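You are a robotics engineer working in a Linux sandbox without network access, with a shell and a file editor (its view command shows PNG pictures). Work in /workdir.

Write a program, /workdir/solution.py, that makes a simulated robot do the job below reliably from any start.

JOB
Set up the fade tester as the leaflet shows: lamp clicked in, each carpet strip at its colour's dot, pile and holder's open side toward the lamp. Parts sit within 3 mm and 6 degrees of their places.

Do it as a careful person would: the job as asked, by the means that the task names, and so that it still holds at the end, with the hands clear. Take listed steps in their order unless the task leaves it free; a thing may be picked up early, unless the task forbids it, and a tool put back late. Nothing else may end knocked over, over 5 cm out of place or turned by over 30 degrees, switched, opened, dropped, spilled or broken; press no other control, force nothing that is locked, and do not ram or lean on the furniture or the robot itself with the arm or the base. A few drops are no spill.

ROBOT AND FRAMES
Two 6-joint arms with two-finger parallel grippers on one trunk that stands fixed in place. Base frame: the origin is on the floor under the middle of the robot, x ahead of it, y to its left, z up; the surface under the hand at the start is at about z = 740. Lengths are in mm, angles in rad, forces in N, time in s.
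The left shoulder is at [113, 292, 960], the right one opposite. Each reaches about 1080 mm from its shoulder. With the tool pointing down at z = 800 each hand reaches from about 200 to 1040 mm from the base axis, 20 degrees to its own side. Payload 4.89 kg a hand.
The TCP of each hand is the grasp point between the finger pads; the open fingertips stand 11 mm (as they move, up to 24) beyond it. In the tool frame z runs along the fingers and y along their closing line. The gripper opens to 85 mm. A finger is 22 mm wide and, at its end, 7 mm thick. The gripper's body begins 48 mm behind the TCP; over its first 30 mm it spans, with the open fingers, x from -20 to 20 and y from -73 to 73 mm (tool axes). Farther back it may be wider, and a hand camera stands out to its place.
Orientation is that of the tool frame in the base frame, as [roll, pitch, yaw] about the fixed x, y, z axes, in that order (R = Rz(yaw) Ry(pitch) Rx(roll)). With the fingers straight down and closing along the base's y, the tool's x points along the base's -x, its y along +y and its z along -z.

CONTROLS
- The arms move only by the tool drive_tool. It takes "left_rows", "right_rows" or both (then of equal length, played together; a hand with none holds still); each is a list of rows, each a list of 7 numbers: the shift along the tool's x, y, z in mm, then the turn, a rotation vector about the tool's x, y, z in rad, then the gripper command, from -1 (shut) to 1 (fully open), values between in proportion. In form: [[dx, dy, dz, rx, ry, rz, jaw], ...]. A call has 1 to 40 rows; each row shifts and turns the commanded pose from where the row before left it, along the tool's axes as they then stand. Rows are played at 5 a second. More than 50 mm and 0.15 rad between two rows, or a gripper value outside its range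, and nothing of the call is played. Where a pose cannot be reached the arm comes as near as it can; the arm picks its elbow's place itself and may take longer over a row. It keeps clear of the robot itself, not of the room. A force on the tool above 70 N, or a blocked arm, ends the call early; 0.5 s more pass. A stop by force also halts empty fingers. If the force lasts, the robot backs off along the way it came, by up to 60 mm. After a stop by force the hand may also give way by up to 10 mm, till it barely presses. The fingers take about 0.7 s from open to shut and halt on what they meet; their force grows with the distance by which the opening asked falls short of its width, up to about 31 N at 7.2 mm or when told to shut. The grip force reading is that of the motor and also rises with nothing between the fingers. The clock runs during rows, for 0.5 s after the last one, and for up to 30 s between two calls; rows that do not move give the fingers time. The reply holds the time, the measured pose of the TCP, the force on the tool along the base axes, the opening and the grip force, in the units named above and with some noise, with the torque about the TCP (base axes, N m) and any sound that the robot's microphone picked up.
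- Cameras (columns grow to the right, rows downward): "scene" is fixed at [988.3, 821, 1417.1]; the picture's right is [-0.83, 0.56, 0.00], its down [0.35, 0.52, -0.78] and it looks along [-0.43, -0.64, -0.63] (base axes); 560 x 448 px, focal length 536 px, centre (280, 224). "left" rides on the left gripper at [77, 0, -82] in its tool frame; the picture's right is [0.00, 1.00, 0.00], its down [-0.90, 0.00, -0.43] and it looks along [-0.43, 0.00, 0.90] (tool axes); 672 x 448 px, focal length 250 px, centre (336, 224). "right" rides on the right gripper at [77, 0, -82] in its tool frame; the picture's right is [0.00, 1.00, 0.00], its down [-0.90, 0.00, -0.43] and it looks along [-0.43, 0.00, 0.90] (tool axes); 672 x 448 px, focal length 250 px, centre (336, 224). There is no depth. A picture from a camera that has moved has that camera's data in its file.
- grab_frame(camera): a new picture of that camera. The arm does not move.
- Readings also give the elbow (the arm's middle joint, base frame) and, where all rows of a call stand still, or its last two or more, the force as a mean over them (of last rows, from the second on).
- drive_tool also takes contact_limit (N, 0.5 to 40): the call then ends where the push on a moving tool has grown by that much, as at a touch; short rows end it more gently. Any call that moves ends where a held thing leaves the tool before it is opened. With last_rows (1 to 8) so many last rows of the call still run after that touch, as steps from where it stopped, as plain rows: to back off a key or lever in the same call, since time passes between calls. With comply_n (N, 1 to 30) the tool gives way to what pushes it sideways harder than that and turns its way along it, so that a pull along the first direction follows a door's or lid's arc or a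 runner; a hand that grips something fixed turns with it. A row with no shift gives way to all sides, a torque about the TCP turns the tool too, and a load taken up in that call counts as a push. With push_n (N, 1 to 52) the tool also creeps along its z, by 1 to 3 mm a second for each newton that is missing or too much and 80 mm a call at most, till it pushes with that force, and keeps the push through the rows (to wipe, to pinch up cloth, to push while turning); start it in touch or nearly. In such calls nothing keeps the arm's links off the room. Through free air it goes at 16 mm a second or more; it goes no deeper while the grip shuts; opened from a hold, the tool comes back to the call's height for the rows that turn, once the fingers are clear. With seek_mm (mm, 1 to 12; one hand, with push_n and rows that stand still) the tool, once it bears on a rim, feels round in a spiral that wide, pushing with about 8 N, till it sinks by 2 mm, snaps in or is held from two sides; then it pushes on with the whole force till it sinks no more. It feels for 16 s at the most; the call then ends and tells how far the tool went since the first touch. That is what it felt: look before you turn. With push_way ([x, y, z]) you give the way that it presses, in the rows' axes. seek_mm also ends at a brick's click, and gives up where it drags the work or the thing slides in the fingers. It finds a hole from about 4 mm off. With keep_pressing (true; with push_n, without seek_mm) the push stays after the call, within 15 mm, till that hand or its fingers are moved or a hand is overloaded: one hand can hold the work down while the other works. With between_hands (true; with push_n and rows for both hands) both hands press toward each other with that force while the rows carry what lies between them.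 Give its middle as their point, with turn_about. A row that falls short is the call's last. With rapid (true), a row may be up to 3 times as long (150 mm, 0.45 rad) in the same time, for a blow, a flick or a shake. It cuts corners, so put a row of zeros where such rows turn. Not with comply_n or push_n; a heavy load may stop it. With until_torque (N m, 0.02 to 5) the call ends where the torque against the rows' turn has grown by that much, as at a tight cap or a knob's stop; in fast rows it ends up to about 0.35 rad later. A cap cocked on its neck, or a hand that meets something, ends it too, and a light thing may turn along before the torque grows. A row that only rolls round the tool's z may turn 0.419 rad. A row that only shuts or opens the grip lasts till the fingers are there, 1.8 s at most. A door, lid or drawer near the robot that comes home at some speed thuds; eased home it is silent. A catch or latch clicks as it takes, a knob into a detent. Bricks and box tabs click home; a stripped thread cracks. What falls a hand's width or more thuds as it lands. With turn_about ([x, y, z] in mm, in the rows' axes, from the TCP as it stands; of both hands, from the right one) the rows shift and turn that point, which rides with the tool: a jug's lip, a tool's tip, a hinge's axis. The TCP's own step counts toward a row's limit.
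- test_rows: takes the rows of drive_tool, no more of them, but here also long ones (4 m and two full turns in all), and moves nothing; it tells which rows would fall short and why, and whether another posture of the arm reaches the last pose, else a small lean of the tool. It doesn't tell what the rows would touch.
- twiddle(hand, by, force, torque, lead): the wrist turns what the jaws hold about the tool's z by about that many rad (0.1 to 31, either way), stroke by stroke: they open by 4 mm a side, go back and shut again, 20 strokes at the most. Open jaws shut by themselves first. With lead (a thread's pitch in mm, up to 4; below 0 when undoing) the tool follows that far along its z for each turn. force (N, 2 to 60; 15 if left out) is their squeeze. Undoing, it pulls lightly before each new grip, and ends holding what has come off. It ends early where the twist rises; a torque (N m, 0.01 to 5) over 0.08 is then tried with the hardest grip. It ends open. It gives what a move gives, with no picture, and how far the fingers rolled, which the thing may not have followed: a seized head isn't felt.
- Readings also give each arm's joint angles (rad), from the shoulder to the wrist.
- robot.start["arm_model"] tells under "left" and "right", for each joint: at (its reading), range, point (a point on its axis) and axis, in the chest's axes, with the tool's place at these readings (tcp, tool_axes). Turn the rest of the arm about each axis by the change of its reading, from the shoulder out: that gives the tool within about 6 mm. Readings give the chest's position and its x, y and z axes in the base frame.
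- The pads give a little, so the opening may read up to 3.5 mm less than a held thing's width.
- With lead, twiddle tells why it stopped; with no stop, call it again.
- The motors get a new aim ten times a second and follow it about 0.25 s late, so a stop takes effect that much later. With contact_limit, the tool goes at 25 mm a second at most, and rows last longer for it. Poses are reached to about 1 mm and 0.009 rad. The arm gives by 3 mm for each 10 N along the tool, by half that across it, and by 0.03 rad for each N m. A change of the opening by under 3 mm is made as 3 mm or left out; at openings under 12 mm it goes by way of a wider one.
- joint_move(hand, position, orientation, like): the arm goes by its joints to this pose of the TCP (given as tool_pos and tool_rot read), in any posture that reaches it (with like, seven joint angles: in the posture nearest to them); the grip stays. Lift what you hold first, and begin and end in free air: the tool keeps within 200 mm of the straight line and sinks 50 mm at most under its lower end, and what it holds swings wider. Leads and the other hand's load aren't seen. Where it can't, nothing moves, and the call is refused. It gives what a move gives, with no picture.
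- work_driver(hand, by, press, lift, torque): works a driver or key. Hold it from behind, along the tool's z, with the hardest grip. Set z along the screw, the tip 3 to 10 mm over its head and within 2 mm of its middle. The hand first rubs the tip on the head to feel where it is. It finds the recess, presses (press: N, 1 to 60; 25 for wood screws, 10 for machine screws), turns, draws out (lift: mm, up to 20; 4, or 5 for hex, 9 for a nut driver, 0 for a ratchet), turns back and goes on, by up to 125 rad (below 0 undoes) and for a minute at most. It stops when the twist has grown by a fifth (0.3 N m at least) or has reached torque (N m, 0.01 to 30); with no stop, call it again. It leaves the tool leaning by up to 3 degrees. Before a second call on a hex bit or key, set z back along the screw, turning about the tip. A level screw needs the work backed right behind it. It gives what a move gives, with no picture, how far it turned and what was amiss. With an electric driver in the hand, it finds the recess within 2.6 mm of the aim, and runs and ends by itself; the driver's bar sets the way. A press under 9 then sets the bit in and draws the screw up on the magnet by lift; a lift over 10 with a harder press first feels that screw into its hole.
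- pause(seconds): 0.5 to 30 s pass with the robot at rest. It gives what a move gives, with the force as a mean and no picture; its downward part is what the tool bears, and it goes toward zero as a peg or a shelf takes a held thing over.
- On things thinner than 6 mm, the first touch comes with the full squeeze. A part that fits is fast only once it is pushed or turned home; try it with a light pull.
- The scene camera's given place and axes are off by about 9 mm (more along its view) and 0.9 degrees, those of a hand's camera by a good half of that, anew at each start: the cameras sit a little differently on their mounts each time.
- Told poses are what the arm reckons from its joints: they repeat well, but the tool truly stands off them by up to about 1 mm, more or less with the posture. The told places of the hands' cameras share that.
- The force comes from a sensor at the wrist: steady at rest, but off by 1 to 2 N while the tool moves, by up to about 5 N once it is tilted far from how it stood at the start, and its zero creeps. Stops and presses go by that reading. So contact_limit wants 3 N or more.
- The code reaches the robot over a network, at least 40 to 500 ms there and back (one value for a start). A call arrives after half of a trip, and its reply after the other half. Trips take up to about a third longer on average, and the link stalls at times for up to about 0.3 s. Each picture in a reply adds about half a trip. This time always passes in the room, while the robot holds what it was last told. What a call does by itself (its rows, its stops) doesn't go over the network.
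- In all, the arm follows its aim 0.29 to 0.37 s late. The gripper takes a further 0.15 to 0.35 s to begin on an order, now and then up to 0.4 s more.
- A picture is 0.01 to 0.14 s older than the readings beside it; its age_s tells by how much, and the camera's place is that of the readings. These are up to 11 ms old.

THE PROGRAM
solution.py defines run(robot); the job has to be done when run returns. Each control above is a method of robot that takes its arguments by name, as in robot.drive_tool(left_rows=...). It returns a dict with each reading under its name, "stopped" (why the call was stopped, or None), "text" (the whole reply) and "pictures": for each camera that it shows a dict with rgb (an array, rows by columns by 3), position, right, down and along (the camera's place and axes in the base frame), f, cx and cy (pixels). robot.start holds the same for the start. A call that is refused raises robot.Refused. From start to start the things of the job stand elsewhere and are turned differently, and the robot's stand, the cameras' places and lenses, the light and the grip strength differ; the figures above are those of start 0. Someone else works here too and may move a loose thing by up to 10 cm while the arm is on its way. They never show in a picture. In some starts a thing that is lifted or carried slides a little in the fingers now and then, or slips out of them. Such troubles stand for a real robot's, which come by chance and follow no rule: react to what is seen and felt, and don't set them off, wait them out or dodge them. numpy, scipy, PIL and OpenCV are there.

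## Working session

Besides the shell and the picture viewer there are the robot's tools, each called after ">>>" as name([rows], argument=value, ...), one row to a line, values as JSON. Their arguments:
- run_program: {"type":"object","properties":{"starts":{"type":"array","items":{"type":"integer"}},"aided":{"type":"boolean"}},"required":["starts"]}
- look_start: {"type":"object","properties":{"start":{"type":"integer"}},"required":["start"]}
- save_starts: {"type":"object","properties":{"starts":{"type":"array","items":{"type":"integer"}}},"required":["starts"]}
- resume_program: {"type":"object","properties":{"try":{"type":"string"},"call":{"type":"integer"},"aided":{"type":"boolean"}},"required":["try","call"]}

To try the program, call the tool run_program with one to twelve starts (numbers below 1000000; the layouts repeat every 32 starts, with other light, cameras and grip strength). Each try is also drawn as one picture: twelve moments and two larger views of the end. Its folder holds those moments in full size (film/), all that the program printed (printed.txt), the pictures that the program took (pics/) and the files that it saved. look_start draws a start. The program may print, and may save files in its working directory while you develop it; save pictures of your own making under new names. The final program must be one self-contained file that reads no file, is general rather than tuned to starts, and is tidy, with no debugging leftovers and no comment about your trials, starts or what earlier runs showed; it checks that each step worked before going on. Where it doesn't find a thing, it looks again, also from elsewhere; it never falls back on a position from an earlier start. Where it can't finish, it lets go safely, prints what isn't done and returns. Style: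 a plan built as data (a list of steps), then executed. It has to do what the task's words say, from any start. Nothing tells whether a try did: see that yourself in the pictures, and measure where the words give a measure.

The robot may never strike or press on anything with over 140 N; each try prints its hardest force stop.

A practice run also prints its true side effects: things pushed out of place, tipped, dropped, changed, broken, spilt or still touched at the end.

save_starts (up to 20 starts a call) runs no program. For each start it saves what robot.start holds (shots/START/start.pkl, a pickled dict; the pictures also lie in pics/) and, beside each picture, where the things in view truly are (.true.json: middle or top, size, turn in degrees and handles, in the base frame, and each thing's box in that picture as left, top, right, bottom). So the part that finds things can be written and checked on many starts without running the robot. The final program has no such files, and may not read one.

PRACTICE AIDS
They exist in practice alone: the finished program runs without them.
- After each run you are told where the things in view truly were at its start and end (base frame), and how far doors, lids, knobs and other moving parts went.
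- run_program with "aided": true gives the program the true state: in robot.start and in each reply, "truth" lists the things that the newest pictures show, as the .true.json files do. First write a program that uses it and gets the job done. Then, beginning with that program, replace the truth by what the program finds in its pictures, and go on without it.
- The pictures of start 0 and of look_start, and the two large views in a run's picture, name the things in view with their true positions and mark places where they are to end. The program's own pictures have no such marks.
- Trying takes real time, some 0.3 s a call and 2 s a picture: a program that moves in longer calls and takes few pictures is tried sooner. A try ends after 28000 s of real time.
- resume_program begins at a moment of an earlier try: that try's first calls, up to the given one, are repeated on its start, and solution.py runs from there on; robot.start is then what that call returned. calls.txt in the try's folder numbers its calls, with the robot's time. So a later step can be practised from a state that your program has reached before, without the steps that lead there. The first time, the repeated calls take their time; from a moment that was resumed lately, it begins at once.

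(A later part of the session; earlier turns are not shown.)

```bash
cd /workdir && cat src/g_scene.py; cat rl.py t32.py t53.py
```

```text
# ---------------------------------------------------------------- what is on the table

# A place for a part: its pose in a fixture's frame (with no fixture, in the base frame), the
# heights over it at which the part's foot has to enter something, the tester's slot, and how
# awkward it is to take the part from there again.
Place = namedtuple("Place", "fixture pose gates slot cost", defaults=(None, 0.0))

STOCK = (LAMP, AMBER, CLEAR, LID) + (HOLDER, HOOD) * 4
SUPPORTS = {LID: CLEAR, STRIP: HOLDER, HOOD: STRIP}
WELL_SEEN = 0.26


def variants(kind, places, tool):
    """The places in each turn that is worth trying for a part held at a tool pose."""
    for place in places:
        poses = [place.pose]
        if place.gates[0]:
            poses = kind.alike(place.pose)
        elif kind.round and abs(place.pose[2, 2]) < 0.5:
            poses = [place.pose @ turned(z=-math.atan2(-tool[1, 2], -tool[0, 2]))]
        yield from (place._replace(pose=pose) for pose in poses)


class Scene:
    """Where the fixtures and the parts are, as far as the pictures have shown it."""

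    def __init__(self):
        self.fixtures, self.parts, self.dots = {}, [], []
        self.stand = self.area = None
        self.clicked = False

    @property
    def tester(self):
        return self.fixtures[TESTER]

    @property
    def lost(self):
        return [part for part in self.parts if part.lost]

    def seated(self, kind, slot):
        return next((part for part in self.parts if part.kind is kind and part.seated and part.slot == slot), None)

    def blockers(self, *without):
        """The things that may stand in a camera's way."""
        return ([(shape, pose) for shape, pose in self.fixtures.items() if shape not in without]
                + [(part.kind.shape, part.pose) for part in self.parts if not part.lost and part not in without])

    def solids(self, *without):
        solids = tester_solids(self.tester) + rack_solids(self.fixtures[RACK]) + leaflet_solids(self.fixtures[LEAFLET])
        solids += wall_solids(self.fixtures[LEAFLET], self.tester) + TRUNK
        if self.stand is not None:
            solids += stand_solids(self.stand)
        return solids + [solid for part in self.parts if not part.lost and part not in without for solid in part.solids]

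    def room(self, part, pose):
        """The gap between a part in a pose and all else but the table; below zero where they overlap."""
        points = carry(pose, np.vstack([part.kind.hull, part.kind.centre]))
        return float(Obstacles(self.solids(part)).gaps(points).min())

    # ------------------------------------------------------------ places

    def where(self, place):
        return place.pose if place.fixture is None else self.fixtures[place.fixture] @ place.pose

    def seat(self, kind, slot):
        pose = frame(kind.seat * UP)
        if slot is not None:
            pose = turned(z=slot * math.pi / 2) @ frame((SLOT_RADIUS, 0, 0)) @ pose
        return Place(TESTER, pose, [gate - kind.seat for gate in kind.gates], slot)

    def free_seats(self, part):
        """The seats that are ready for a part."""
        kind = part.kind
        slots = [None] if kind.round else [slot for slot in range(4) if part.colour in (None, self.dots[slot])]
        return [self.seat(kind, slot) for slot in slots if self.seated(kind, slot) in (None, part)
                and (kind not in SUPPORTS or self.seated(SUPPORTS[kind], slot))]

    def stores(self, part):
        """The free places in the rack or the stand, for a part that is kept there."""
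        places = []
        if part.kind is STRIP:
            places = [Place(RACK, standing(x, 0, yaw, STRIP.foot), [21.2], None)
                      for x in RACK_PLACES for yaw in (0, math.pi)]
        elif part.kind is LAMP and self.stand is not None:
            places = [Place(None, self.stand @ frame(LAMP.foot * UP), [12.0], None)]
        return [place for place in places
                if all(each is part or each.lost or apart(each.pose, self.where(place)) > 25 for each in self.parts)]

    def rests(self, part, lying=False):
        """Places to put a part down, upright or on its side."""
        kind, middle = part.kind, self.tester[:3, 3]
        if kind.foot and not lying:
            return self.stores(part)
        steps = np.arange(-400, 401, 10)
        spots = np.array([(middle[0] + x, middle[1] + y, TABLE + 10) for x in steps for y in steps])
        ring = [(25 if lying else 0) * heading(angle)[:2] for angle in yaws(360, 45)]
        spots = spots[(self.area.find_simplex(spots[:, None, :2] + ring) >= 0).all(1)]
        obstacles = Obstacles(self.solids(part))
        room = np.minimum(obstacles.gaps(spots), obstacles.gaps(spots + 90 * UP) - 25)
        merit = np.minimum(room, 75) - 0.15 * np.maximum(0, np.hypot(spots[:, 0], spots[:, 1]) - 680)
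        ups = kind.sides() + [-UP] * (kind.height < 50) if lying else [UP]
        places = []
        for _ in range(9 if lying and kind.round else 5):
            spot = spots[merit.argmax()]
            merit[np.linalg.norm(spots - spot, axis=1) < (45 if lying and kind.round else 70)] = -1e3
            poses = [shifted(kind.resting(up, yaw), spot * (1, 1, 0)) for up in ups for yaw in yaws(360, 30)]
            places += [Place(None, pose, [0.0], None) for pose in poses if self.room(part, pose) > 10]
        return places

    # ------------------------------------------------------------ finding

    def take_stock(self, views):
        """Find the leaflet, the rack and the parts. False if the pictures do not show the first two."""
        plan = Plan(views, self.tester[:3, 3], 500)
        leaflet = find_fixture(plan, LEAFLET, [standing(0, 0, yaw) @ turned(x=LEAFLET_SLOPE) for yaw in yaws(360, 2)],
                               (5, 5, 5, 0.03, 0.03, 0.03), {0: (100, 3), 1: (6, 2)})
        rack = find_rack(plan)
        if leaflet is None or rack is None:
            return False
        self.fixtures.update({LEAFLET: leaflet, RACK: rack})
        self.find_strips(views)
        self.parts += [Part(kind, self.tester, lost=True) for kind in STOCK]
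        found = []
        for kind in dict.fromkeys(STOCK):
            poses = [kind.resting(UP, yaw, TABLE + kind.foot) for yaw in yaws(360 / (kind.turns or 360), 10)]
            lowest = TABLE + kind.foot + kind.height / 2
            for _, pose in plan.likeliest(kind.shape, poses, STOCK.count(kind) + 5, lowest=lowest):
                value, pose = fit_and_judge(views, Part(kind, pose), pose, self.blockers(), upright=True)
                found.append((value - kind.sure, kind, pose))
        for lead, kind, pose in sorted(found, key=lambda entry: -entry[0]):
            part = next((part for part in self.lost if part.kind is kind), None)
            if part and lead > 0 and self.room(part, pose) > 0:
                part.pose, part.lost = pose, False
                if kind is LAMP:
                    self.stand = standing(*pose[:2, 3])
        on_table = [part.middle for part in self.parts] + list(carry(leaflet, [(-200, 0, 0), (200, 0, 0)]))
        self.area = Delaunay(np.array(on_table + [self.tester[:3, 3]])[:, :2])
        return True

    def find_strips(self, views):
        self.parts = [Part(STRIP, self.fixtures[RACK] @ frame((x, 0, STRIP.foot))) for x in RACK_PLACES]
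        for part in self.parts:
            value, part.pose = fit_and_judge(views, part, part.pose, self.blockers(part), upright=True)
            part.lost = value < STRIP.sure - 0.06
        piles = {part: strip_colours(views, part.pose, self.blockers(part))[0] for part in self.parts if not part.lost}
        piles = {part: colours for part, colours in piles.items() if len(colours)}
        names = dict(zip(piles, name_hues([hue(colours) for colours in piles.values()])))
        others = [name for name in HUES if name not in names.values()]
        for part in self.parts:
            part.lost, part.colour = part not in names, names.get(part) or others.pop()

    def search(self, views, middle, strictness):
        """Look for the lost parts round a place. The best find so far counts if it is clear enough."""
        if any(part.kind is STRIP for part in self.lost) and self.missing(views, RACK, self.fixtures[RACK], RACK):
            rack = find_rack(Plan(views, middle, 240))
            self.fixtures[RACK] = self.fixtures[RACK] if rack is None else rack
        for part in self.lost:
            part.hunches = [hunch for hunch in part.hunches if self.at_rest(part, hunch[1], 4)]
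            part.hunches += self.finds(views, middle, part)
            value, pose, seat = part.hunch
            if value > strictness * part.kind.sure:
                part.confirmed = np.linalg.norm(carry(pose, part.kind.centre) - part.middle) < 3
                part.pose, part.lost = pose, False
                if seat and (part.kind is not LAMP or self.clicked):
                    part.seated, part.slot = True, seat.slot

    def finds(self, views, middle, part):
        """Where a part may be, as (evidence, pose, seat): in a seat, flat on a face, or leaning and perched."""
        kind, blockers = part.kind, self.blockers(part)
        plan, found = Plan([view.without(blockers) for view in views], middle, 240), []
        for place in self.free_seats(part) + self.stores(part):
            value, pose = fit_and_judge(views, part, self.where(place), blockers, upright=True)
            error = inverse(self.where(place)) @ pose
            if np.linalg.norm(error[:3, 3]) < 3:
                home = place.fixture is TESTER and (kind.turns != 1 or error[0, 0] > 0)
                found.append((value + 0.04, pose, place if home else None))
            perched = shifted(self.where(place), place.gates[-1] * UP)
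            perched = sweep(views, kind.shape, perched, {0: (9, 1.5), 1: (9, 1.5)}, blockers)
            value, pose = fit_and_judge(views, part, perched, blockers, upright=True, free=True)
            if abs(pose[2, 3] - perched[2, 3]) < 4:
                found.append((value - 0.04, pose, None))
        flat = [UP] + [-UP] * (not kind.reversible) + kind.sides()
        for ups, floors, free in ((flat, (0, 8, 29, DECK - TABLE, DECK - TABLE + 12), False),
                                  (flat, range(15, 150, 10), True), (slants(kind), range(0, 70, 10), True)):
            if max((entry[0] for entry in found), default=0) > kind.sure + 0.12:
                break
            guesses = resting_guesses(plan, kind, ups, floors, 3 if len(ups) > 6 else 6)
            for guess in [guess for guess in guesses if self.at_rest(part, guess, 12)][:12]:
                guess = sweep(plan.views, kind.shape, guess, {0: (9, 1), 1: (9, 1), 5: (0.08, 0.04)}, blockers,
                              frame(carry(guess, kind.centre)), stay=0.02)
                value, pose = fit_and_judge(plan.views, part, guess, blockers, free=free)
                if self.at_rest(part, pose, 4):
                    found.append((value - 0.04 * free, pose, None))
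        for _, guess, _ in sorted(found, key=lambda entry: -entry[0])[:3]:
            value, pose = self.tipped(plan.views, part, guess)
            if self.at_rest(part, pose, 4):
                found.append((value - 0.04, pose, None))
        return found

    def tipped(self, views, part, pose):
        """The evidence and the pose for a part that is near a pose, but may rest on something with one edge."""
        blockers = self.blockers(part)
        level = frame(carry(pose, part.kind.centre), spin((0, 0, math.atan2(pose[1, 2], pose[0, 2]))))
        for ranges in ({1: (12, 1), 2: (8, 1.6), 3: (0.45, 0.075)}, {0: (6, 1), 2: (8, 1.6), 4: (0.24, 0.03)}):
            pose = sweep(views, part.kind.shape, pose, ranges, blockers, level, stay=0.02)
        return fit_and_judge(views, part, pose, blockers, free=True)

    def at_rest(self, part, pose, slack):
        """Whether a part could lie so: inside nothing, and borne by the table or by something else."""
        room, over = self.room(part, pose), part.kind.lowest(pose) - TABLE
        flat = np.abs(pose[2, :3]).max() > 0.98 or (part.kind.round and abs(pose[2, 2]) < 0.2)
        return min(room, over) > -slack and (room < 4 + slack or (over < slack and (flat or part.kind is LID)))

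    def missing(self, views, shape, pose, thing):
        """Whether the pictures show a thing's place well, and the thing is not there."""
        blockers = self.blockers(thing)
        value, count = evidence(views, shape, pose, blockers)
        if value > 0.15 or count < 0.4 * len(shape.edges(np.array([200.0, 200.0, 400.0]))[0]):
            return False
        pose = refine(views, shape, pose, (2, 2, 1, 0, 0, 0.03), blockers)
        return evidence(views, shape, pose, blockers)[0] < 0.1

    def check(self, views, *without):
        """Mark the parts as lost that near pictures show to be gone."""
        for part in self.parts:
            if part.lost or part.confirmed or part in without:
                continue
            near = [view for view in views if np.linalg.norm(view.camera[:3, 3] - part.middle) < 380]
            if self.missing(near, part.kind.shape, part.pose, part):
                part.lose()

    # ------------------------------------------------------------ measuring from near by

    def sight_fixture(self, view, shape):
        """Take a fixture's pose afresh from a picture; what is seated on it goes along."""
        before, blockers = self.fixtures[shape], self.blockers(shape)
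        pose = sweep([view], shape, before, {0: (5, 1), 1: (5, 1), 2: (1, 1)}, blockers)
        pose = refine([view], shape, pose, (2, 2, 0.7, 0, 0, 0.004), blockers)
        if evidence([view], shape, pose, blockers)[0] < 0.22:
            return False
        self.move_fixture(shape, pose)
        return True

    def move_fixture(self, shape, pose):
        for part in self.parts:
            if part.seated and shape is TESTER:
                part.pose = pose @ inverse(self.tester) @ part.pose
        self.fixtures[shape] = pose

    def sight_loose(self, view, part):
        """Fit a loose part near where it was last seen. True if it is there, and the same way round."""
        kind, blockers = part.kind, self.blockers(part)
        upright = part.pose[2, 2] > 0.99
        ranges = {0: (5, 0.7), 1: (5, 0.7)} if kind.round and upright else {0: (5, 1), 1: (5, 1), 5: (0.16, 0.04)}
        pose = sweep([view], kind.shape, part.pose, ranges, blockers, frame(part.middle))
        value, pose = fit_and_judge([view], part, pose, blockers, lead=0.04, upright=upright and not part.strayed)
        if value < (0.6 * kind.sure if part.confirmed else WELL_SEEN):
            part.lose()
            return False
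        same = np.linalg.norm(spin_of(part.pose[:3, :3].T @ pose[:3, :3])) < 1
        part.pose = pose
        return same

    def aim_for(self, view, kind, place):
        """The pose in which a part has to go down, from what it goes into or onto."""
        target = self.where(place)
        support = self.seated(SUPPORTS.get(kind), place.slot) if place.fixture is TESTER else None
        if support is None:
            return target
        below = support.kind
        support.pose = refine([view], below.shape, support.pose, (1, 1, 0.3, 0.005, 0.01, 0.02), self.blockers(support))
        top = carry(support.pose, below.height * UP)
        turn = 0.0 if kind.round else wrap(2 * (yaw_of(support.pose) - yaw_of(target))) / 2
        return standing(top[0], top[1], yaw_of(target) + turn, target[2, 3])

    def sight_put(self, view, part, place):
        """Check a part that has just been let go. True if it stands in its place."""
        kind, blockers, target = part.kind, self.blockers(part), self.where(place)
        pose = sweep([view], kind.shape, target, {0: (4, 1), 1: (4, 1)}, blockers, frame(target[:3, 3]))
        part.pose = refine([view], kind.shape, pose, (1, 1, 1, 0.005, 0.01, 0.03), blockers)
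        error = inverse(target) @ part.pose
        near = np.linalg.norm(carry(error, kind.centre) - kind.centre) < 4 and error[2, 2] > math.cos(0.1)
        return near and evidence([view], kind.shape, part.pose, blockers)[0] > 0.7 * kind.sure


from dev import *
import json
def load_run(n):
    run=glob.glob(f'/workdir/runs/{int(n):03d}_*')[0] if str(n).isdigit() else '/workdir/runs/%03d_start%s'%(int(n.split('/')[0]),n.split('/')[1])
    D=pickle.load(open(run+'/rec.pkl','rb'));R=D['rec']
    F=[f for f in sorted(glob.glob(run+'/pics/*.png'),key=lambda f:int(f.split('/')[-1].split('_')[0])) if '/000_' not in f];F=F[len(F)-len(R):]
    M=D['end']['mounts']
    def view(i):
        p=json.load(open(F[i][:-3]+'json'));p['rgb']=cv2.imread(F[i])[...,::-1]
        v=View(R[i]['hand'],p,M,R[i]['tool'],R[i]['gap']);v.rgb=p['rgb'];v.index=i
        if 'told' in R[i]:v.told=R[i]['told']
        return v
    return D,R,view
def dimfit(views,mk,p0,spread,pose_of,reaches=(3,2,1.5,1.2,1.0),blockers=()):
    "mk(p)->Shape, pose_of(p)->pose; p dict"
    keys=list(p0);x=np.array([p0[k] for k in keys],float);x0=x.copy();sp=np.array([spread.get(k,1.) for k in keys]);D=lambda x:dict(zip(keys,x))
    for reach in reaches:
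        J=[];m=[];w=[]
        sh=mk(D(x));pose=pose_of(D(x));alts=[(mk(D(x+1e-7*s)),pose_of(D(x+1e-7*s))) for s in np.diag(sp)]
        for v in views:
            eye=carry(inverse(pose),v.camera[:3,3]);P,T=sh.edges(eye);keep=v.shows(carry(pose,P),blockers)
            if keep.sum()<8:continue
            px=v.project(P[keep],pose);n=unit(v.project((P+T)[keep],pose)-px)[:,::-1]*(1,-1);way,tr=v.nearest_edges(px,n,reach)
            J.append(np.array([1e7*((v.project(s.edges(carry(inverse(q),v.camera[:3,3]))[0][keep],q)-px)*n).sum(1) for s,q in alts]).T);m.append(way);w.append(tr)
        J=np.vstack(J);m=np.concatenate(m);tr=np.concatenate(w);st=np.zeros(len(x))
        for _ in range(5):
            w=tr/(1+((m-J@st)/(0.4*reach))**2)**2;st=np.linalg.solve(J.T@(J*w[:,None])+np.eye(len(x)),J.T@(w*m)-(x-x0)/sp)
        x=x+st*sp
    return {k:round(float(v),3) for k,v in D(x).items()}
def zoom(v,shape,pose,size=450,blockers=(),draw=True):
    px=v.edges(shape,pose,blockers)[2]
    if not len(px):return np.zeros((size,size,3),np.uint8)
    c=(px.min(0)+px.max(0))/2;h=max(np.ptp(px,axis=0).max()/2+12,30);sc=size/2/h
    M=np.array([[sc,0,size/2-sc*c[0]],[0,sc,size/2-sc*c[1]]]);im=cv2.warpAffine(v.rgb[...,::-1].copy(),M,(size,size),flags=cv2.INTER_CUBIC);im=(255*(im/255.)**0.7).astype(np.uint8)
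    for p in (px@M[:,:2].T+M[:,2]) if draw else []: cv2.circle(im,(int(p[0]*8),int(p[1]*8)),6,(0,255,0),-1,cv2.LINE_AA,3)
    cv2.putText(im,str(v.index),(4,14),0,.5,(0,255,255),1);return im
KINDS={k.name:k for k in (LAMP,AMBER,CLEAR,LID,HOLDER,STRIP,HOOD)}
def scene_of(st):
    S=Scene();S.fixtures={TESTER:st['tester'],LEAFLET:st['leaflet'],RACK:st['rack']};S.stand=st['stand'];S.dots=st['dots'];S.clicked=st['clicked'];S.area=Delaunay(st['area'])
    for n,pose,c,slot,seated,lost,strayed in st['parts']:
        p=Part(KINDS[n],pose.copy(),c,lost);p.slot,p.seated,p.strayed=slot,seated,strayed;S.parts.append(p)
    return S
def six(p):return np.r_[p[:3,3],np.degrees(spin_of(p[:3,:3]))]
# replay searches of recorded runs: t32.py RUN [lookidx..]
from rl import *
def groups(R):
    G=[]
    for i,r in enumerate(R):
        if r['by']=='look_about' and any(p[5] for p in r['state']['parts']):
            if G and G[-1][-1]==i-1 and len(G[-1])<4:G[-1].append(i)
            else:G.append([i])
    return G
def centres(run):
    out=[];import re
    for l in open(run+'/log.txt'):
        if 'look_about [' in l:c=np.array(l.split('[')[1].split(']')[0].split(),float);out.append((c,[]))
        m=re.search(r'look (\d+) \w+ look_about',l)
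        if m:out[-1][1].append(int(m.group(1)))
    return out
TN={'strip holder':'holder','black hood':'hood','amber filter sleeve':'amber sleeve','clear filter sleeve':'clear sleeve'}
if __name__=='__main__':
  ims=[]
  for a in sys.argv[1:]:
    a,*sel=a.split(':');D,R,view=load_run(a);run='/workdir/runs/%03d_start%s'%(int(a.split('/')[0]),a.split('/')[1])
    for c,idx in centres(run):
        if len(idx)<2 or (sel and str(idx[0]) not in sel):continue
        S=scene_of(R[idx[0]]['state'])
        if not S.lost or (not sel and min(np.linalg.norm(p.middle[:2]-c[:2]) for p in S.lost)>1):continue
        V=[view(i) for i in idx];t=time.process_time();S.check(V);was=S.lost;S.search(V,c,1.0)
        T=[t for i in idx for t in R[i].get('truth') or []]
        for p in was:
            mine=[np.array(t['centre'] if 'centre' in t else t['middle']) for t in T if TN.get(t['name'],t['name'].replace('fade ',''))==p.name]
            err=min([np.linalg.norm(m-p.middle) for m in mine],default=-1)
            print(a,idx[0],p.name,'LOST' if p.lost else '',p.middle,'up',p.pose[2,:3],'ev %.2f %d'%evidence(V,p.kind.shape,p.pose,S.blockers(p)),'masked %.2f'%evidence([v.without(S.blockers(p)) for v in V],p.kind.shape,p.pose,S.blockers(p))[0],'err %.1f cpu %.0f'%(err,time.process_time()-t),flush=True)
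            if not p.lost:ims+=[zoom(v,p.kind.shape,p.pose,250,S.blockers(p)) for v in V[::2]]
  if ims:mont(ims,6,'view/ov.png')
from rl import *
D,R,view=load_run('25/39');ims=[]
def z(i,c):
    v=view(i);p=standing(c[0],c[1],0,c[2]-16);ims.append(zoom(v,LID.shape,p,300,draw=False))
for i in (34,35,36,37,74,161):z(i,(654.8,-146,802))
for i in (165,166,167,168,209,230):z(i,(566,-170,802))
mont(ims,4,'view/ov.png')
```

```bash
cd /workdir && cat src/h_job.py
```

```text
# ---------------------------------------------------------------- the job

# A step of the plan: what to do, with which kind of part, and at the dot of which colour.
Step = namedtuple("Step", "action kind colour", defaults=(None, None))
Way = namedtuple("Way", "cost arm part source grasp place")

PLAN = ([Step("fit", kind) for kind in (LAMP, AMBER, CLEAR, LID)]
        + [Step("fit", kind, colour) for kind in (HOLDER, STRIP, HOOD) for colour in HUES]
        + [Step("inspect")])
TRIES, SEARCHES = 24, 60
OVERHEAD = TABLE + 310
SURVEY = {"right": [(-40, -170), (-230, -140), (-220, 50), (110, -90)],
          "left": [(130, 40), (130, 210), (0, 240), (-150, 200)]}
# Sideways offsets at which a part is offered to an opening; each round begins with a new look.
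PROBES = [[radius * heading(math.radians(angle)) for radius, angle in offsets] for offsets in (
    [(0, 0), (1.2, 0), (1.2, 120), (1.2, 240)], [(0, 0), (1.2, 60), (1.2, 180), (1.2, 300)],
    [(2.4, angle) for angle in range(0, 360, 72)], [(2.4, angle) for angle in range(36, 360, 72)])]


def describe(step):
    if step.kind is None:
        return "the last look at the tester"
    return f"the {step.kind.name}" + (f" at the {step.colour} dot" if step.colour else "")


class Job:
    def __init__(self, robot):
        self.robot, self.scene = robot, Scene()
        shunned = []
        self.arms = {hand: Arm(robot, hand, self.take_reply, shunned) for hand in HANDS}
        self.mounts = {name: np.eye(4) for name in robot.start["pictures"]}
        self.working = None
        self.inspected, self.searches = False, 0

    # ------------------------------------------------------------ senses

    def take_reply(self, reply):
        for arm in self.arms.values():
            arm.read(reply)
            if arm.held and arm.held.kind is LAMP and any(
                    "heard" in line and ("snap" in line or "click" in line) for line in reply["text"].splitlines()):
                self.scene.clicked = True

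    def look(self, arm):
        picture = self.robot.grab_frame(camera=arm.hand)["pictures"][arm.hand]
        arm.agree(arm.bias + picture["position"])
        view = View(arm.hand, picture, self.mounts, arm.pose, arm.gap)
        view.correct(arm.bias)
        return view

    def sight_held(self, arm, view):
        """Measure how the held part sits in the fingers: as gripped, slid along them, or tipped too."""
        part = arm.held
        shape, blockers = part.kind.shape, self.scene.blockers(part)
        top = frame(carry(part.pose, part.kind.height * UP), arm.pose[:3, :3])

        def fitted(pose, shift, tip):
            return refine([view], shape, pose, (shift, 0.5, shift, 0.004, tip, 0.01), blockers, top)
        firm = fitted(sweep([view], shape, part.pose, {0: (1.5, 0.5), 1: (1.5, 0.5)}, blockers, top), 0.6, 0.006)
        ranges = {0: (6, 0.5), 1: (1.5, 0.5), 2: (15, 0.5)}
        slid = fitted(sweep([view], shape, part.pose, ranges, blockers, top, stay=0.03), 1.0, 0.006)
        ranges = {0: (4, 0.8), 2: (4, 0.8), 4: (0.35, 1.0 / part.kind.height)}
        tipped = fitted(sweep([view], shape, slid, ranges, blockers, top), 1.0, 0.02)
        merits = [evidence([view], shape, pose, blockers)[0] - doubt
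                  for pose, doubt in ((firm, 0), (slid, 0.025), (tipped, 0.075))]
        part.pose = (firm, slid, tipped)[int(np.argmax(merits))]
        arm.grip = inverse(arm.pose) @ part.pose

    # ------------------------------------------------------------ getting about

    def other(self, arm):
        return next(each for each in self.arms.values() if each is not arm)

    def rest(self, arm):
        """Where an arm waits: drawn in, and high enough to be clear of all on the table."""
        side = math.copysign(1, arm.base[1])
        y = side * min(430.0, max(350.0, side * self.scene.tester[1, 3] + 330))
        return pointing_down((arm.base[0] + 320, max(y, -370.0), 1070), math.pi)

    def obstacles(self, arm, *without):
        other = self.other(arm)
        pose, balls = self.rest(other), hand_balls(85)
        balls = balls[balls[:, 3] > 12]
        hand = np.column_stack([carry(pose, balls[:, :3]), balls[:, 3]])
        return Obstacles(self.scene.solids(*without), np.vstack([hand, other.posture(pose)[1]]))

    def use(self, arm):
        """Clear the other arm out of the way."""
        if self.working is not arm:
            self.park(self.other(arm))
            self.working = arm

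    def park(self, arm):
        goal = self.rest(arm)
        if np.linalg.norm(arm.aim[:3, 3] - goal[:3, 3]) < 8:
            return
        if self.scene.parts:
            self.travel(arm, goal)
        else:
            arm.move(shifted(arm.aim, max(0.0, goal[2, 3] - arm.aim[2, 3]) * UP), goal)

    def travel(self, arm, goal):
        """Go to a pose by a free way. An empty hand keeps over the tallest part, wherever that may stand."""
        if arm.held:
            hull = carry(arm.grip, arm.held.kind.hull)
            balls, floor = np.vstack([hand_balls(arm.grasp.width), np.column_stack([hull, 0 * hull[:, 0]])]), TABLE
        else:
            balls = np.vstack([hand_balls(round(arm.gap)), hand_balls(round(42.7 * (arm.jaw + 1)))])
            floor = TABLE + CLEAR.height + 35
        obstacles = self.obstacles(arm, arm.held)
        ways = (route(arm, obstacles, balls, goal, self.scene.tester[:3, 3], floor, margin) for margin in (14, 5))
        way = next(filter(None, ways), None)
        if way is None:
            raise Blocked(f"there is no free way for the {arm.hand} arm")
        arm.move(*[pose for before, pose in zip([arm.aim] + way, way) if not np.allclose(before, pose)] or [goal])

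    # ------------------------------------------------------------ looking round

    def look_from(self, arm, place, yaw=math.pi, lean=0.0):
        """A picture from as near to a place as the arm can reach, before the table is known."""
        arm.move(arm.within_reach(pointing_down(place, yaw, lean)), step=48)
        return self.look(arm)

    def survey(self, arm, spread):
        middle = self.scene.tester[:3, 3] * (1, 1, 0)
        return [self.look_from(arm, middle + (spread * x, spread * y, OVERHEAD), lean=0.25 * (x > 100))
                for x, y in SURVEY[arm.hand]]

    def calibrate_on_tester(self, arm):
        """Find the tester with a hand's camera and calibrate on it. Gives its pose and the pictures."""
        side = math.copysign(1, arm.base[1])
        for place in (self.scene.tester[:2, 3], (650, 100 * side), (480, -100 * side), (780, 300 * side)):
            place = np.array([*place, OVERHEAD])
            above = self.look_from(arm, place, math.atan2(*(arm.base - place)[1::-1]) + 1.3)
            score, rough = spot_tester(above, place, 300)
            if score < 0.4:
                continue
            middle = rough[:3, 3] * (1, 1, 0)
            back = math.atan2(*(arm.base - middle)[1::-1])
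            if apart(rough, arm.aim) > 20:
                arm.move(arm.within_reach(shifted(arm.aim, (middle - arm.aim[:3, 3]) * (1, 1, 0))))
            near = [self.look_from(arm, middle + 60 * lean * heading(back) + (DECK + 126) * UP, back + turn, lean)
                    for turn, lean in ((1.3, 0), (0, 0.3), (-1.3, 0))]
            arm.move(arm.within_reach(shifted(arm.aim, (OVERHEAD - arm.aim[2, 3]) * UP)), step=48)
            tester = first_calibration(near, middle)
            if tester is None or evidence(near, TESTER, tester)[0] < 0.35:
                continue
            if not self.scene.dots:
                self.scene.fixtures[TESTER] = tester
            views = near + [above] + self.survey(arm, 1.0)
            return calibrate(views, tester, (3, 2, 1.5, 1.5)), views
        raise Trouble("the tester cannot be found")

    def look_round(self):
        """Find the tester, calibrate both hand cameras on it, and find all else."""
        scene = self.scene
        start = [View(name, picture, self.mounts) for name, picture in self.robot.start["pictures"].items()]
        scene.fixtures[TESTER] = max((spot_tester(view, np.array([650, 0]), 400) for view in start),
                                     key=lambda found: found[0])[1]
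        views = []
        for arm in self.arms.values():
            self.use(arm)
            tester, seen = self.calibrate_on_tester(arm)
            if views:
                for each in (arm, *seen):
                    each.correct(scene.tester[:3, 3] - tester[:3, 3])
            else:
                scene.fixtures[TESTER], scene.dots = tester, dot_colours(seen, tester)
            views += seen
        for spread in (0.6, 1.25):
            if scene.take_stock(views):
                return
            views = []
            for arm in self.arms.values():
                self.use(arm)
                views += self.survey(arm, spread)
        if not scene.take_stock(views):
            raise Trouble("the leaflet or the rack cannot be found")

    def look_about(self, middle, twist=0.0):
        """Pictures of a place from up to four sides."""
        arm = min(self.arms.values(),
                  key=lambda each: apart(frame(middle), frame(each.base)) - 120 * (each is self.working))
        self.use(arm)
        arm.open_to(85)
        obstacles, views = self.obstacles(arm), []
        inward = unit((self.scene.tester[:3, 3] - middle) * (1, 1, 0))
        turns = (-2.2, -0.75, 0.75, 2.2)
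        for turn in turns[::1 if arm.roll(arm.aim) > 0 else -1]:
            yaw = math.atan2(*(arm.base - middle)[1::-1]) + turn + twist
            place = (middle + 35 * heading(yaw)) * (1, 1, 0)
            poses = [arm.within_reach(pointing_down(place + (TABLE + height) * UP + shift * inward, yaw))
                     for shift in (0, 60, 120) for height in (200, 250, 310)]
            pose = next((pose for pose in poses if obstacles.clearance(arm, pose, hand_balls(85)) > 30), None)
            if pose is not None:
                self.travel(arm, pose)
                views.append(self.look(arm))
        return views

    def find_lost(self):
        """Search for lost parts where they were last, then from other sides, then all over the table.

        A faint find gets a look of its own. When all else has failed, the best of them is believed.
        """
        scene = self.scene
        while scene.lost:
            part, middle = scene.lost[0], scene.tester[:3, 3]
            last, faint = part.middle, 0.65 * part.kind.sure
            around = sorted((middle + 250 * heading(angle) for angle in yaws(360, 60)),
                            key=lambda place: np.linalg.norm(place - last))
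            looks = [(last, 0.0, 1.3), (last, 0.5, 1.3), *((place, 0.0, 1.3) for place in around), (middle, 0.3, 0.7)]
            while part.lost:
                self.searches += 1
                if not looks or self.searches > SEARCHES:
                    raise Stuck(f"the {part.name} cannot be found")
                place, twist, strictness = looks.pop(0)
                views = self.look_about(place, twist)
                if len(views) > 1:
                    scene.check(views)
                    scene.search(views, place, strictness)
                value, pose, _ = part.hunch
                if value > faint and strictness > 1:
                    looks.insert(0, (carry(pose, part.kind.centre), 0.25, 1.0))
                faint = max(faint, value)

    # ------------------------------------------------------------ choosing

    def square_ways(self, part):
        """The ways to take a part squarely, the cheapest first; they lead to no place yet."""
        kind, ways = part.kind, []
        sources = kind.alike(part.pose)
        for arm in self.arms.values():
            obstacles = self.obstacles(arm, part)
            for grasp in grasps(kind):
                options = [(source, grasp.fitted(kind, source)) for source in sources]
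                best = cheapest((tool_cost(arm, obstacles, fitted.approach(source), fitted.balls, (0, 20, 45)),
                                 source, fitted) for source, fitted in options if fitted)
                if best:
                    cost, source, fitted = best
                    ways.append(Way(cost + grasp.cost + (arm is not self.working), arm, part, source, fitted, None))
        return ways

    def makeshift_ways(self, part):
        ways = []
        for arm in self.arms.values():
            obstacles = self.obstacles(arm, part)
            for grasp in makeshift_grasps(arm, obstacles, part):
                cost = tool_cost(arm, obstacles, grasp.approach(part.pose), grasp.balls, (0, 20, 45))
                ways.append(Way(cost + grasp.cost, arm, part, part.pose, grasp, None))
        return ways

    def best_way(self, ways, places, limit):
        """The cheapest of some ways of taking a part that leads on to one of some places, under a limit."""
        best = None
        for way in sorted(ways, key=lambda way: way.cost):
            if way.cost >= limit:
                break
            found = self.best_place(way.arm, way.part, way.grasp.tool, way.grasp.balls, places)
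            if found and way.cost + found[0] < limit:
                limit = way.cost + found[0]
                best = way._replace(cost=limit, place=found[1])
        return best

    def best_place(self, arm, part, tool, balls, places):
        obstacles = self.obstacles(arm, part)
        return cheapest((place.cost + tool_cost(arm, obstacles, self.scene.where(place) @ tool, balls,
                                                (0, 20, 45, place.gates[0] + 28, place.gates[0] + 53)), place)
                        for place in variants(part.kind, places, tool))

    def rests(self, part, lying):
        """Places to put a part down. On its side it had best lie so that it can be taken by its top."""
        places = self.scene.rests(part, lying)
        if not lying:
            return places
        kind, obstacles = part.kind, {arm: self.obstacles(arm, part) for arm in self.arms.values()}
        onward = [grasp for grasp in grasps(kind) if abs(grasp.tool[2, 2] + 0.7) < 0.01 and grasp.cost < 14]
        costs = [min([30.0] + [tool_cost(arm, obstacles[arm], fitted.approach(pose), fitted.balls, (0, 45))
                               for pose in kind.alike(place.pose) for grasp in onward
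                               for fitted in [grasp.fitted(kind, pose)] if fitted for arm in obstacles])
                 for place in places]
        return [place._replace(cost=cost + 0.2 * (carry(place.pose, kind.centre)[2] - TABLE))
                for place, cost in zip(places, costs)]

    def choose(self, parts, seat):
        """The best way to seat one of some parts, or else to put one down for a new grip. May be None."""
        ways = [way for part in parts for way in self.square_ways(part)]
        best = self.best_way([way for way in ways if way.grasp.plain], [seat], 30)
        for detour, lying, makeshift in ((8, False, False), (12, False, True), (25, True, False)):
            for part in parts:
                limit = (best.cost if best else 150) - detour
                if limit > (12 if makeshift else 6):
                    ways += self.makeshift_ways(part) if makeshift else []
                    way = self.best_way([way for way in ways if way.part is part], self.rests(part, lying), limit)
                    best = way._replace(cost=way.cost + detour) if way else best
        return best

    # ------------------------------------------------------------ taking and putting

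    def take(self, arm, part, grasp):
        """Grip a loose part and lift it."""
        self.use(arm)
        arm.grasp = grasp
        arm.open_to(grasp.opening)
        tool = grasp.approach(part.pose)
        self.travel(arm, shifted(tool, 45 * way_out(tool)))
        view = self.look(arm)
        if not self.scene.sight_loose(view, part):
            raise Surprise(f"the {part.name} is not as it was")
        self.scene.check([view], part)
        if self.scene.lost:
            raise Surprise(f"the {self.scene.lost[0].name} is not where it was")
        tool = grasp.approach(part.pose)
        arm.settle(shifted(tool, 36 * way_out(tool)), (0, 0, 10))
        arm.busy = True
        if arm.feel(-36 * way_out(tool), 5, step=5):
            if np.linalg.norm(arm.aim[:3, 3] - tool[:3, 3]) > 4:
                part.lose()
                raise Trouble(f"the fingers met something at the {part.name}")
            arm.move(shifted(arm.aim, way_out(tool)))
        arm.fingers(0)
        if not -5 < arm.gap - grasp.width < 2.5:
            part.lose()
            raise Trouble(f"the fingers missed the {part.name}")
        offset = (inverse(arm.pose) @ tool)[:3, 3]
        arm.held, arm.grip = part, shifted(inverse(grasp.tool), offset * (1, 0, 1))
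        part.confirmed = False
        arm.move(shifted(arm.aim, 30 * UP), step=12)

    def put(self, arm, place):
        """Bring the held part to a place, through each of its gates, let it go and check it."""
        scene, part = self.scene, arm.held
        self.travel(arm, shifted(scene.where(place), (place.gates[0] + 28) * UP) @ inverse(arm.grip))
        for gate, then in zip(place.gates, [gate + 12 for gate in place.gates[1:]] + [-8]):
            self.enter(arm, place, gate, then)
        if part.kind is LAMP and place.fixture is TESTER:
            self.click(arm)
        arm.let_go()
        view = self.look(arm)
        if place.fixture:
            scene.sight_fixture(view, place.fixture)
        if not scene.sight_put(view, part, place):
            part.lose()
            raise Trouble(f"the {part.name} did not stay in its place")
        part.seated, part.slot = place.fixture is TESTER, place.slot

    def enter(self, arm, place, gate, then):
        """Offer the held part to the opening at the height gate, and go on down to then, or home."""
        scene, part = self.scene, arm.held

        def height():
            return part.pose[2, 3] - scene.where(place)[2, 3]

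        for offsets in PROBES:
            view = self.look(arm)
            self.sight_held(arm, view)
            if place.fixture and not scene.sight_fixture(view, place.fixture):
                raise Trouble(f"the place for the {part.name} is not where it was")
            target = scene.aim_for(view, part.kind, place)
            home = shifted(target, max(then, 0) * UP) @ inverse(arm.grip)
            if self.obstacles(arm, part).clearance(arm, home, hand_balls(arm.grasp.width)) < -5:
                raise Trouble(f"the {part.name} has slid too far in the fingers")
            hover = gate + 4
            for offset in offsets:
                goal = shifted(target, offset) @ inverse(arm.grip)
                if height() > hover + 6:
                    arm.move(shifted(goal, height() * UP), step=15)
                    if arm.feel((hover + 1 - height()) * UP, 5, step=4):
                        hover = height() + 4
                arm.settle(shifted(goal, hover * UP), arm.grip[:3, 3])
                touched = arm.feel((max(then, gate - 5) - height()) * UP, 4, step=1.5)
                if not touched and gate - 5 > then:
                    touched = arm.feel((then - height()) * UP, 6, step=3 if gate - then > 25 else 1.5)
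                if (not touched and then > 0) or (then < 0 and self.bottom_out(arm, gate, height)):
                    return
                hover = max(hover, height() + 3)
                arm.move(shifted(arm.aim, (hover - height()) * UP), step=12)
        raise Trouble(f"the {part.name} does not go in")

    def bottom_out(self, arm, gate, height):
        """Whether the held part is right down. One that is in, but seems to stick, is looked at and pressed."""
        if not gate:
            return height() < 12
        if abs(height()) > 2.2 and height() < gate - 4:
            self.sight_held(arm, self.look(arm))
            if height() > 2.2:
                arm.feel(-(height() + 8) * UP, 12, step=1.5)
        return height() < min(gate / 2, 8)

    def click(self, arm):
        """Press the lamp home. It is in once it snaps, or holds against a light pull."""
        start = arm.aim.copy()
        for _ in range(3):
            if not self.scene.clicked:
                arm.feel(-6 * UP, 25, step=0.7)
        arm.move(start, step=4)
        if not self.scene.clicked and not arm.feel(7 * UP, 3, step=0.7):
            raise Trouble("the lamp does not click in")
        self.scene.clicked = True

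    def free_hand(self):
        """After a mishap: put down what the hand holds, or open it and draw it back."""
        arm = self.working
        if arm.held:
            part, tool = arm.held, inverse(arm.grip)
            places = self.rests(part, False) + self.rests(part, True)
            found = self.best_place(arm, part, tool, arm.grasp.balls, places)
            if found:
                with contextlib.suppress(Blocked), arm.trying(self.scene.where(found[1]) @ tool):
                    self.put(arm, found[1])
        self.let_down()

    def let_down(self):
        """As a last resort, lower a held part till it bears on something, and let it go there."""
        arm = self.working
        if arm.held:
            arm.feel((TABLE - 10 - arm.held.kind.lowest(arm.held.pose)) * UP, 5, step=4)
            arm.held.lose()
            arm.shunned.append((arm, arm.pose))
        if arm.busy:
            arm.let_go()

    # ------------------------------------------------------------ the steps

    def slot(self, step):
        return self.scene.dots.index(step.colour) if step.colour else None

    def done(self, step):
        if step.kind is None:
            return self.inspected and not self.scene.lost
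        return bool(self.scene.dots) and self.scene.seated(step.kind, self.slot(step)) is not None

    def fit(self, step):
        """Take a part toward its seat; all the way, unless it needs a new grip."""
        self.inspected = False
        parts = [part for part in self.scene.parts
                 if part.kind is step.kind and not part.seated and part.colour in (None, step.colour)]
        way = self.choose(parts, self.scene.seat(step.kind, self.slot(step)))
        if way is None:
            for part in parts:
                part.lose()
            raise Trouble(f"there is no way to take the {parts[0].name} where it seems to be")
        way.part.pose = way.source
        with way.arm.trying(way.grasp.approach(way.source)):
            self.take(way.arm, way.part, way.grasp)
        with way.arm.trying(self.scene.where(way.place) @ way.grasp.tool):
            self.put(way.arm, way.place)

    def inspect(self, _):
        """Look from all sides that every part is still in its place."""
        self.scene.check(self.look_about(self.scene.tester[:3, 3]))
        self.inspected = True

    def carry_out(self, plan):
        """Do the first step that is not done, again and again; a mishap may undo one.

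        The four parts of a kind may go in in any order, so one that has failed waits for the others.
        """
        tries, failures = Counter(), Counter()
        while not all(map(self.done, plan)):
            left = [step for step in plan if not self.done(step)]
            step = min((step for step in left if step.kind is left[0].kind), key=failures.__getitem__)
            tries[step] += 1
            if tries[step] > TRIES:
                raise Stuck(f"{describe(step)} failed {TRIES} times")
            try:
                self.free_hand()
                if self.scene.lost:
                    self.find_lost()
                elif not self.done(step):
                    getattr(self, step.action)(step)
            except Trouble as trouble:
                failures[step] += not isinstance(trouble, Surprise)
                print(f"At {describe(step)}: {trouble}.")

    def withdraw(self):
        """Leave both hands empty and clear of the table."""
        arm = self.working
        for action in (self.free_hand, self.let_down, lambda: self.park(arm)) if arm else ():
            try:
                action()
            except (Trouble, Stuck, self.robot.Refused) as trouble:
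                print(f"While withdrawing: {trouble}.")


def run(robot):
    job = Job(robot)
    try:
        job.look_round()
        job.carry_out(PLAN)
    except (Trouble, Stuck, robot.Refused) as trouble:
        print(f"Stopped: {trouble}.")
    job.withdraw()
    left = [describe(step) for step in PLAN if not job.done(step)]
    print("Not done: " + "; ".join(left) + "." if left else "The fade tester is set up.")
```

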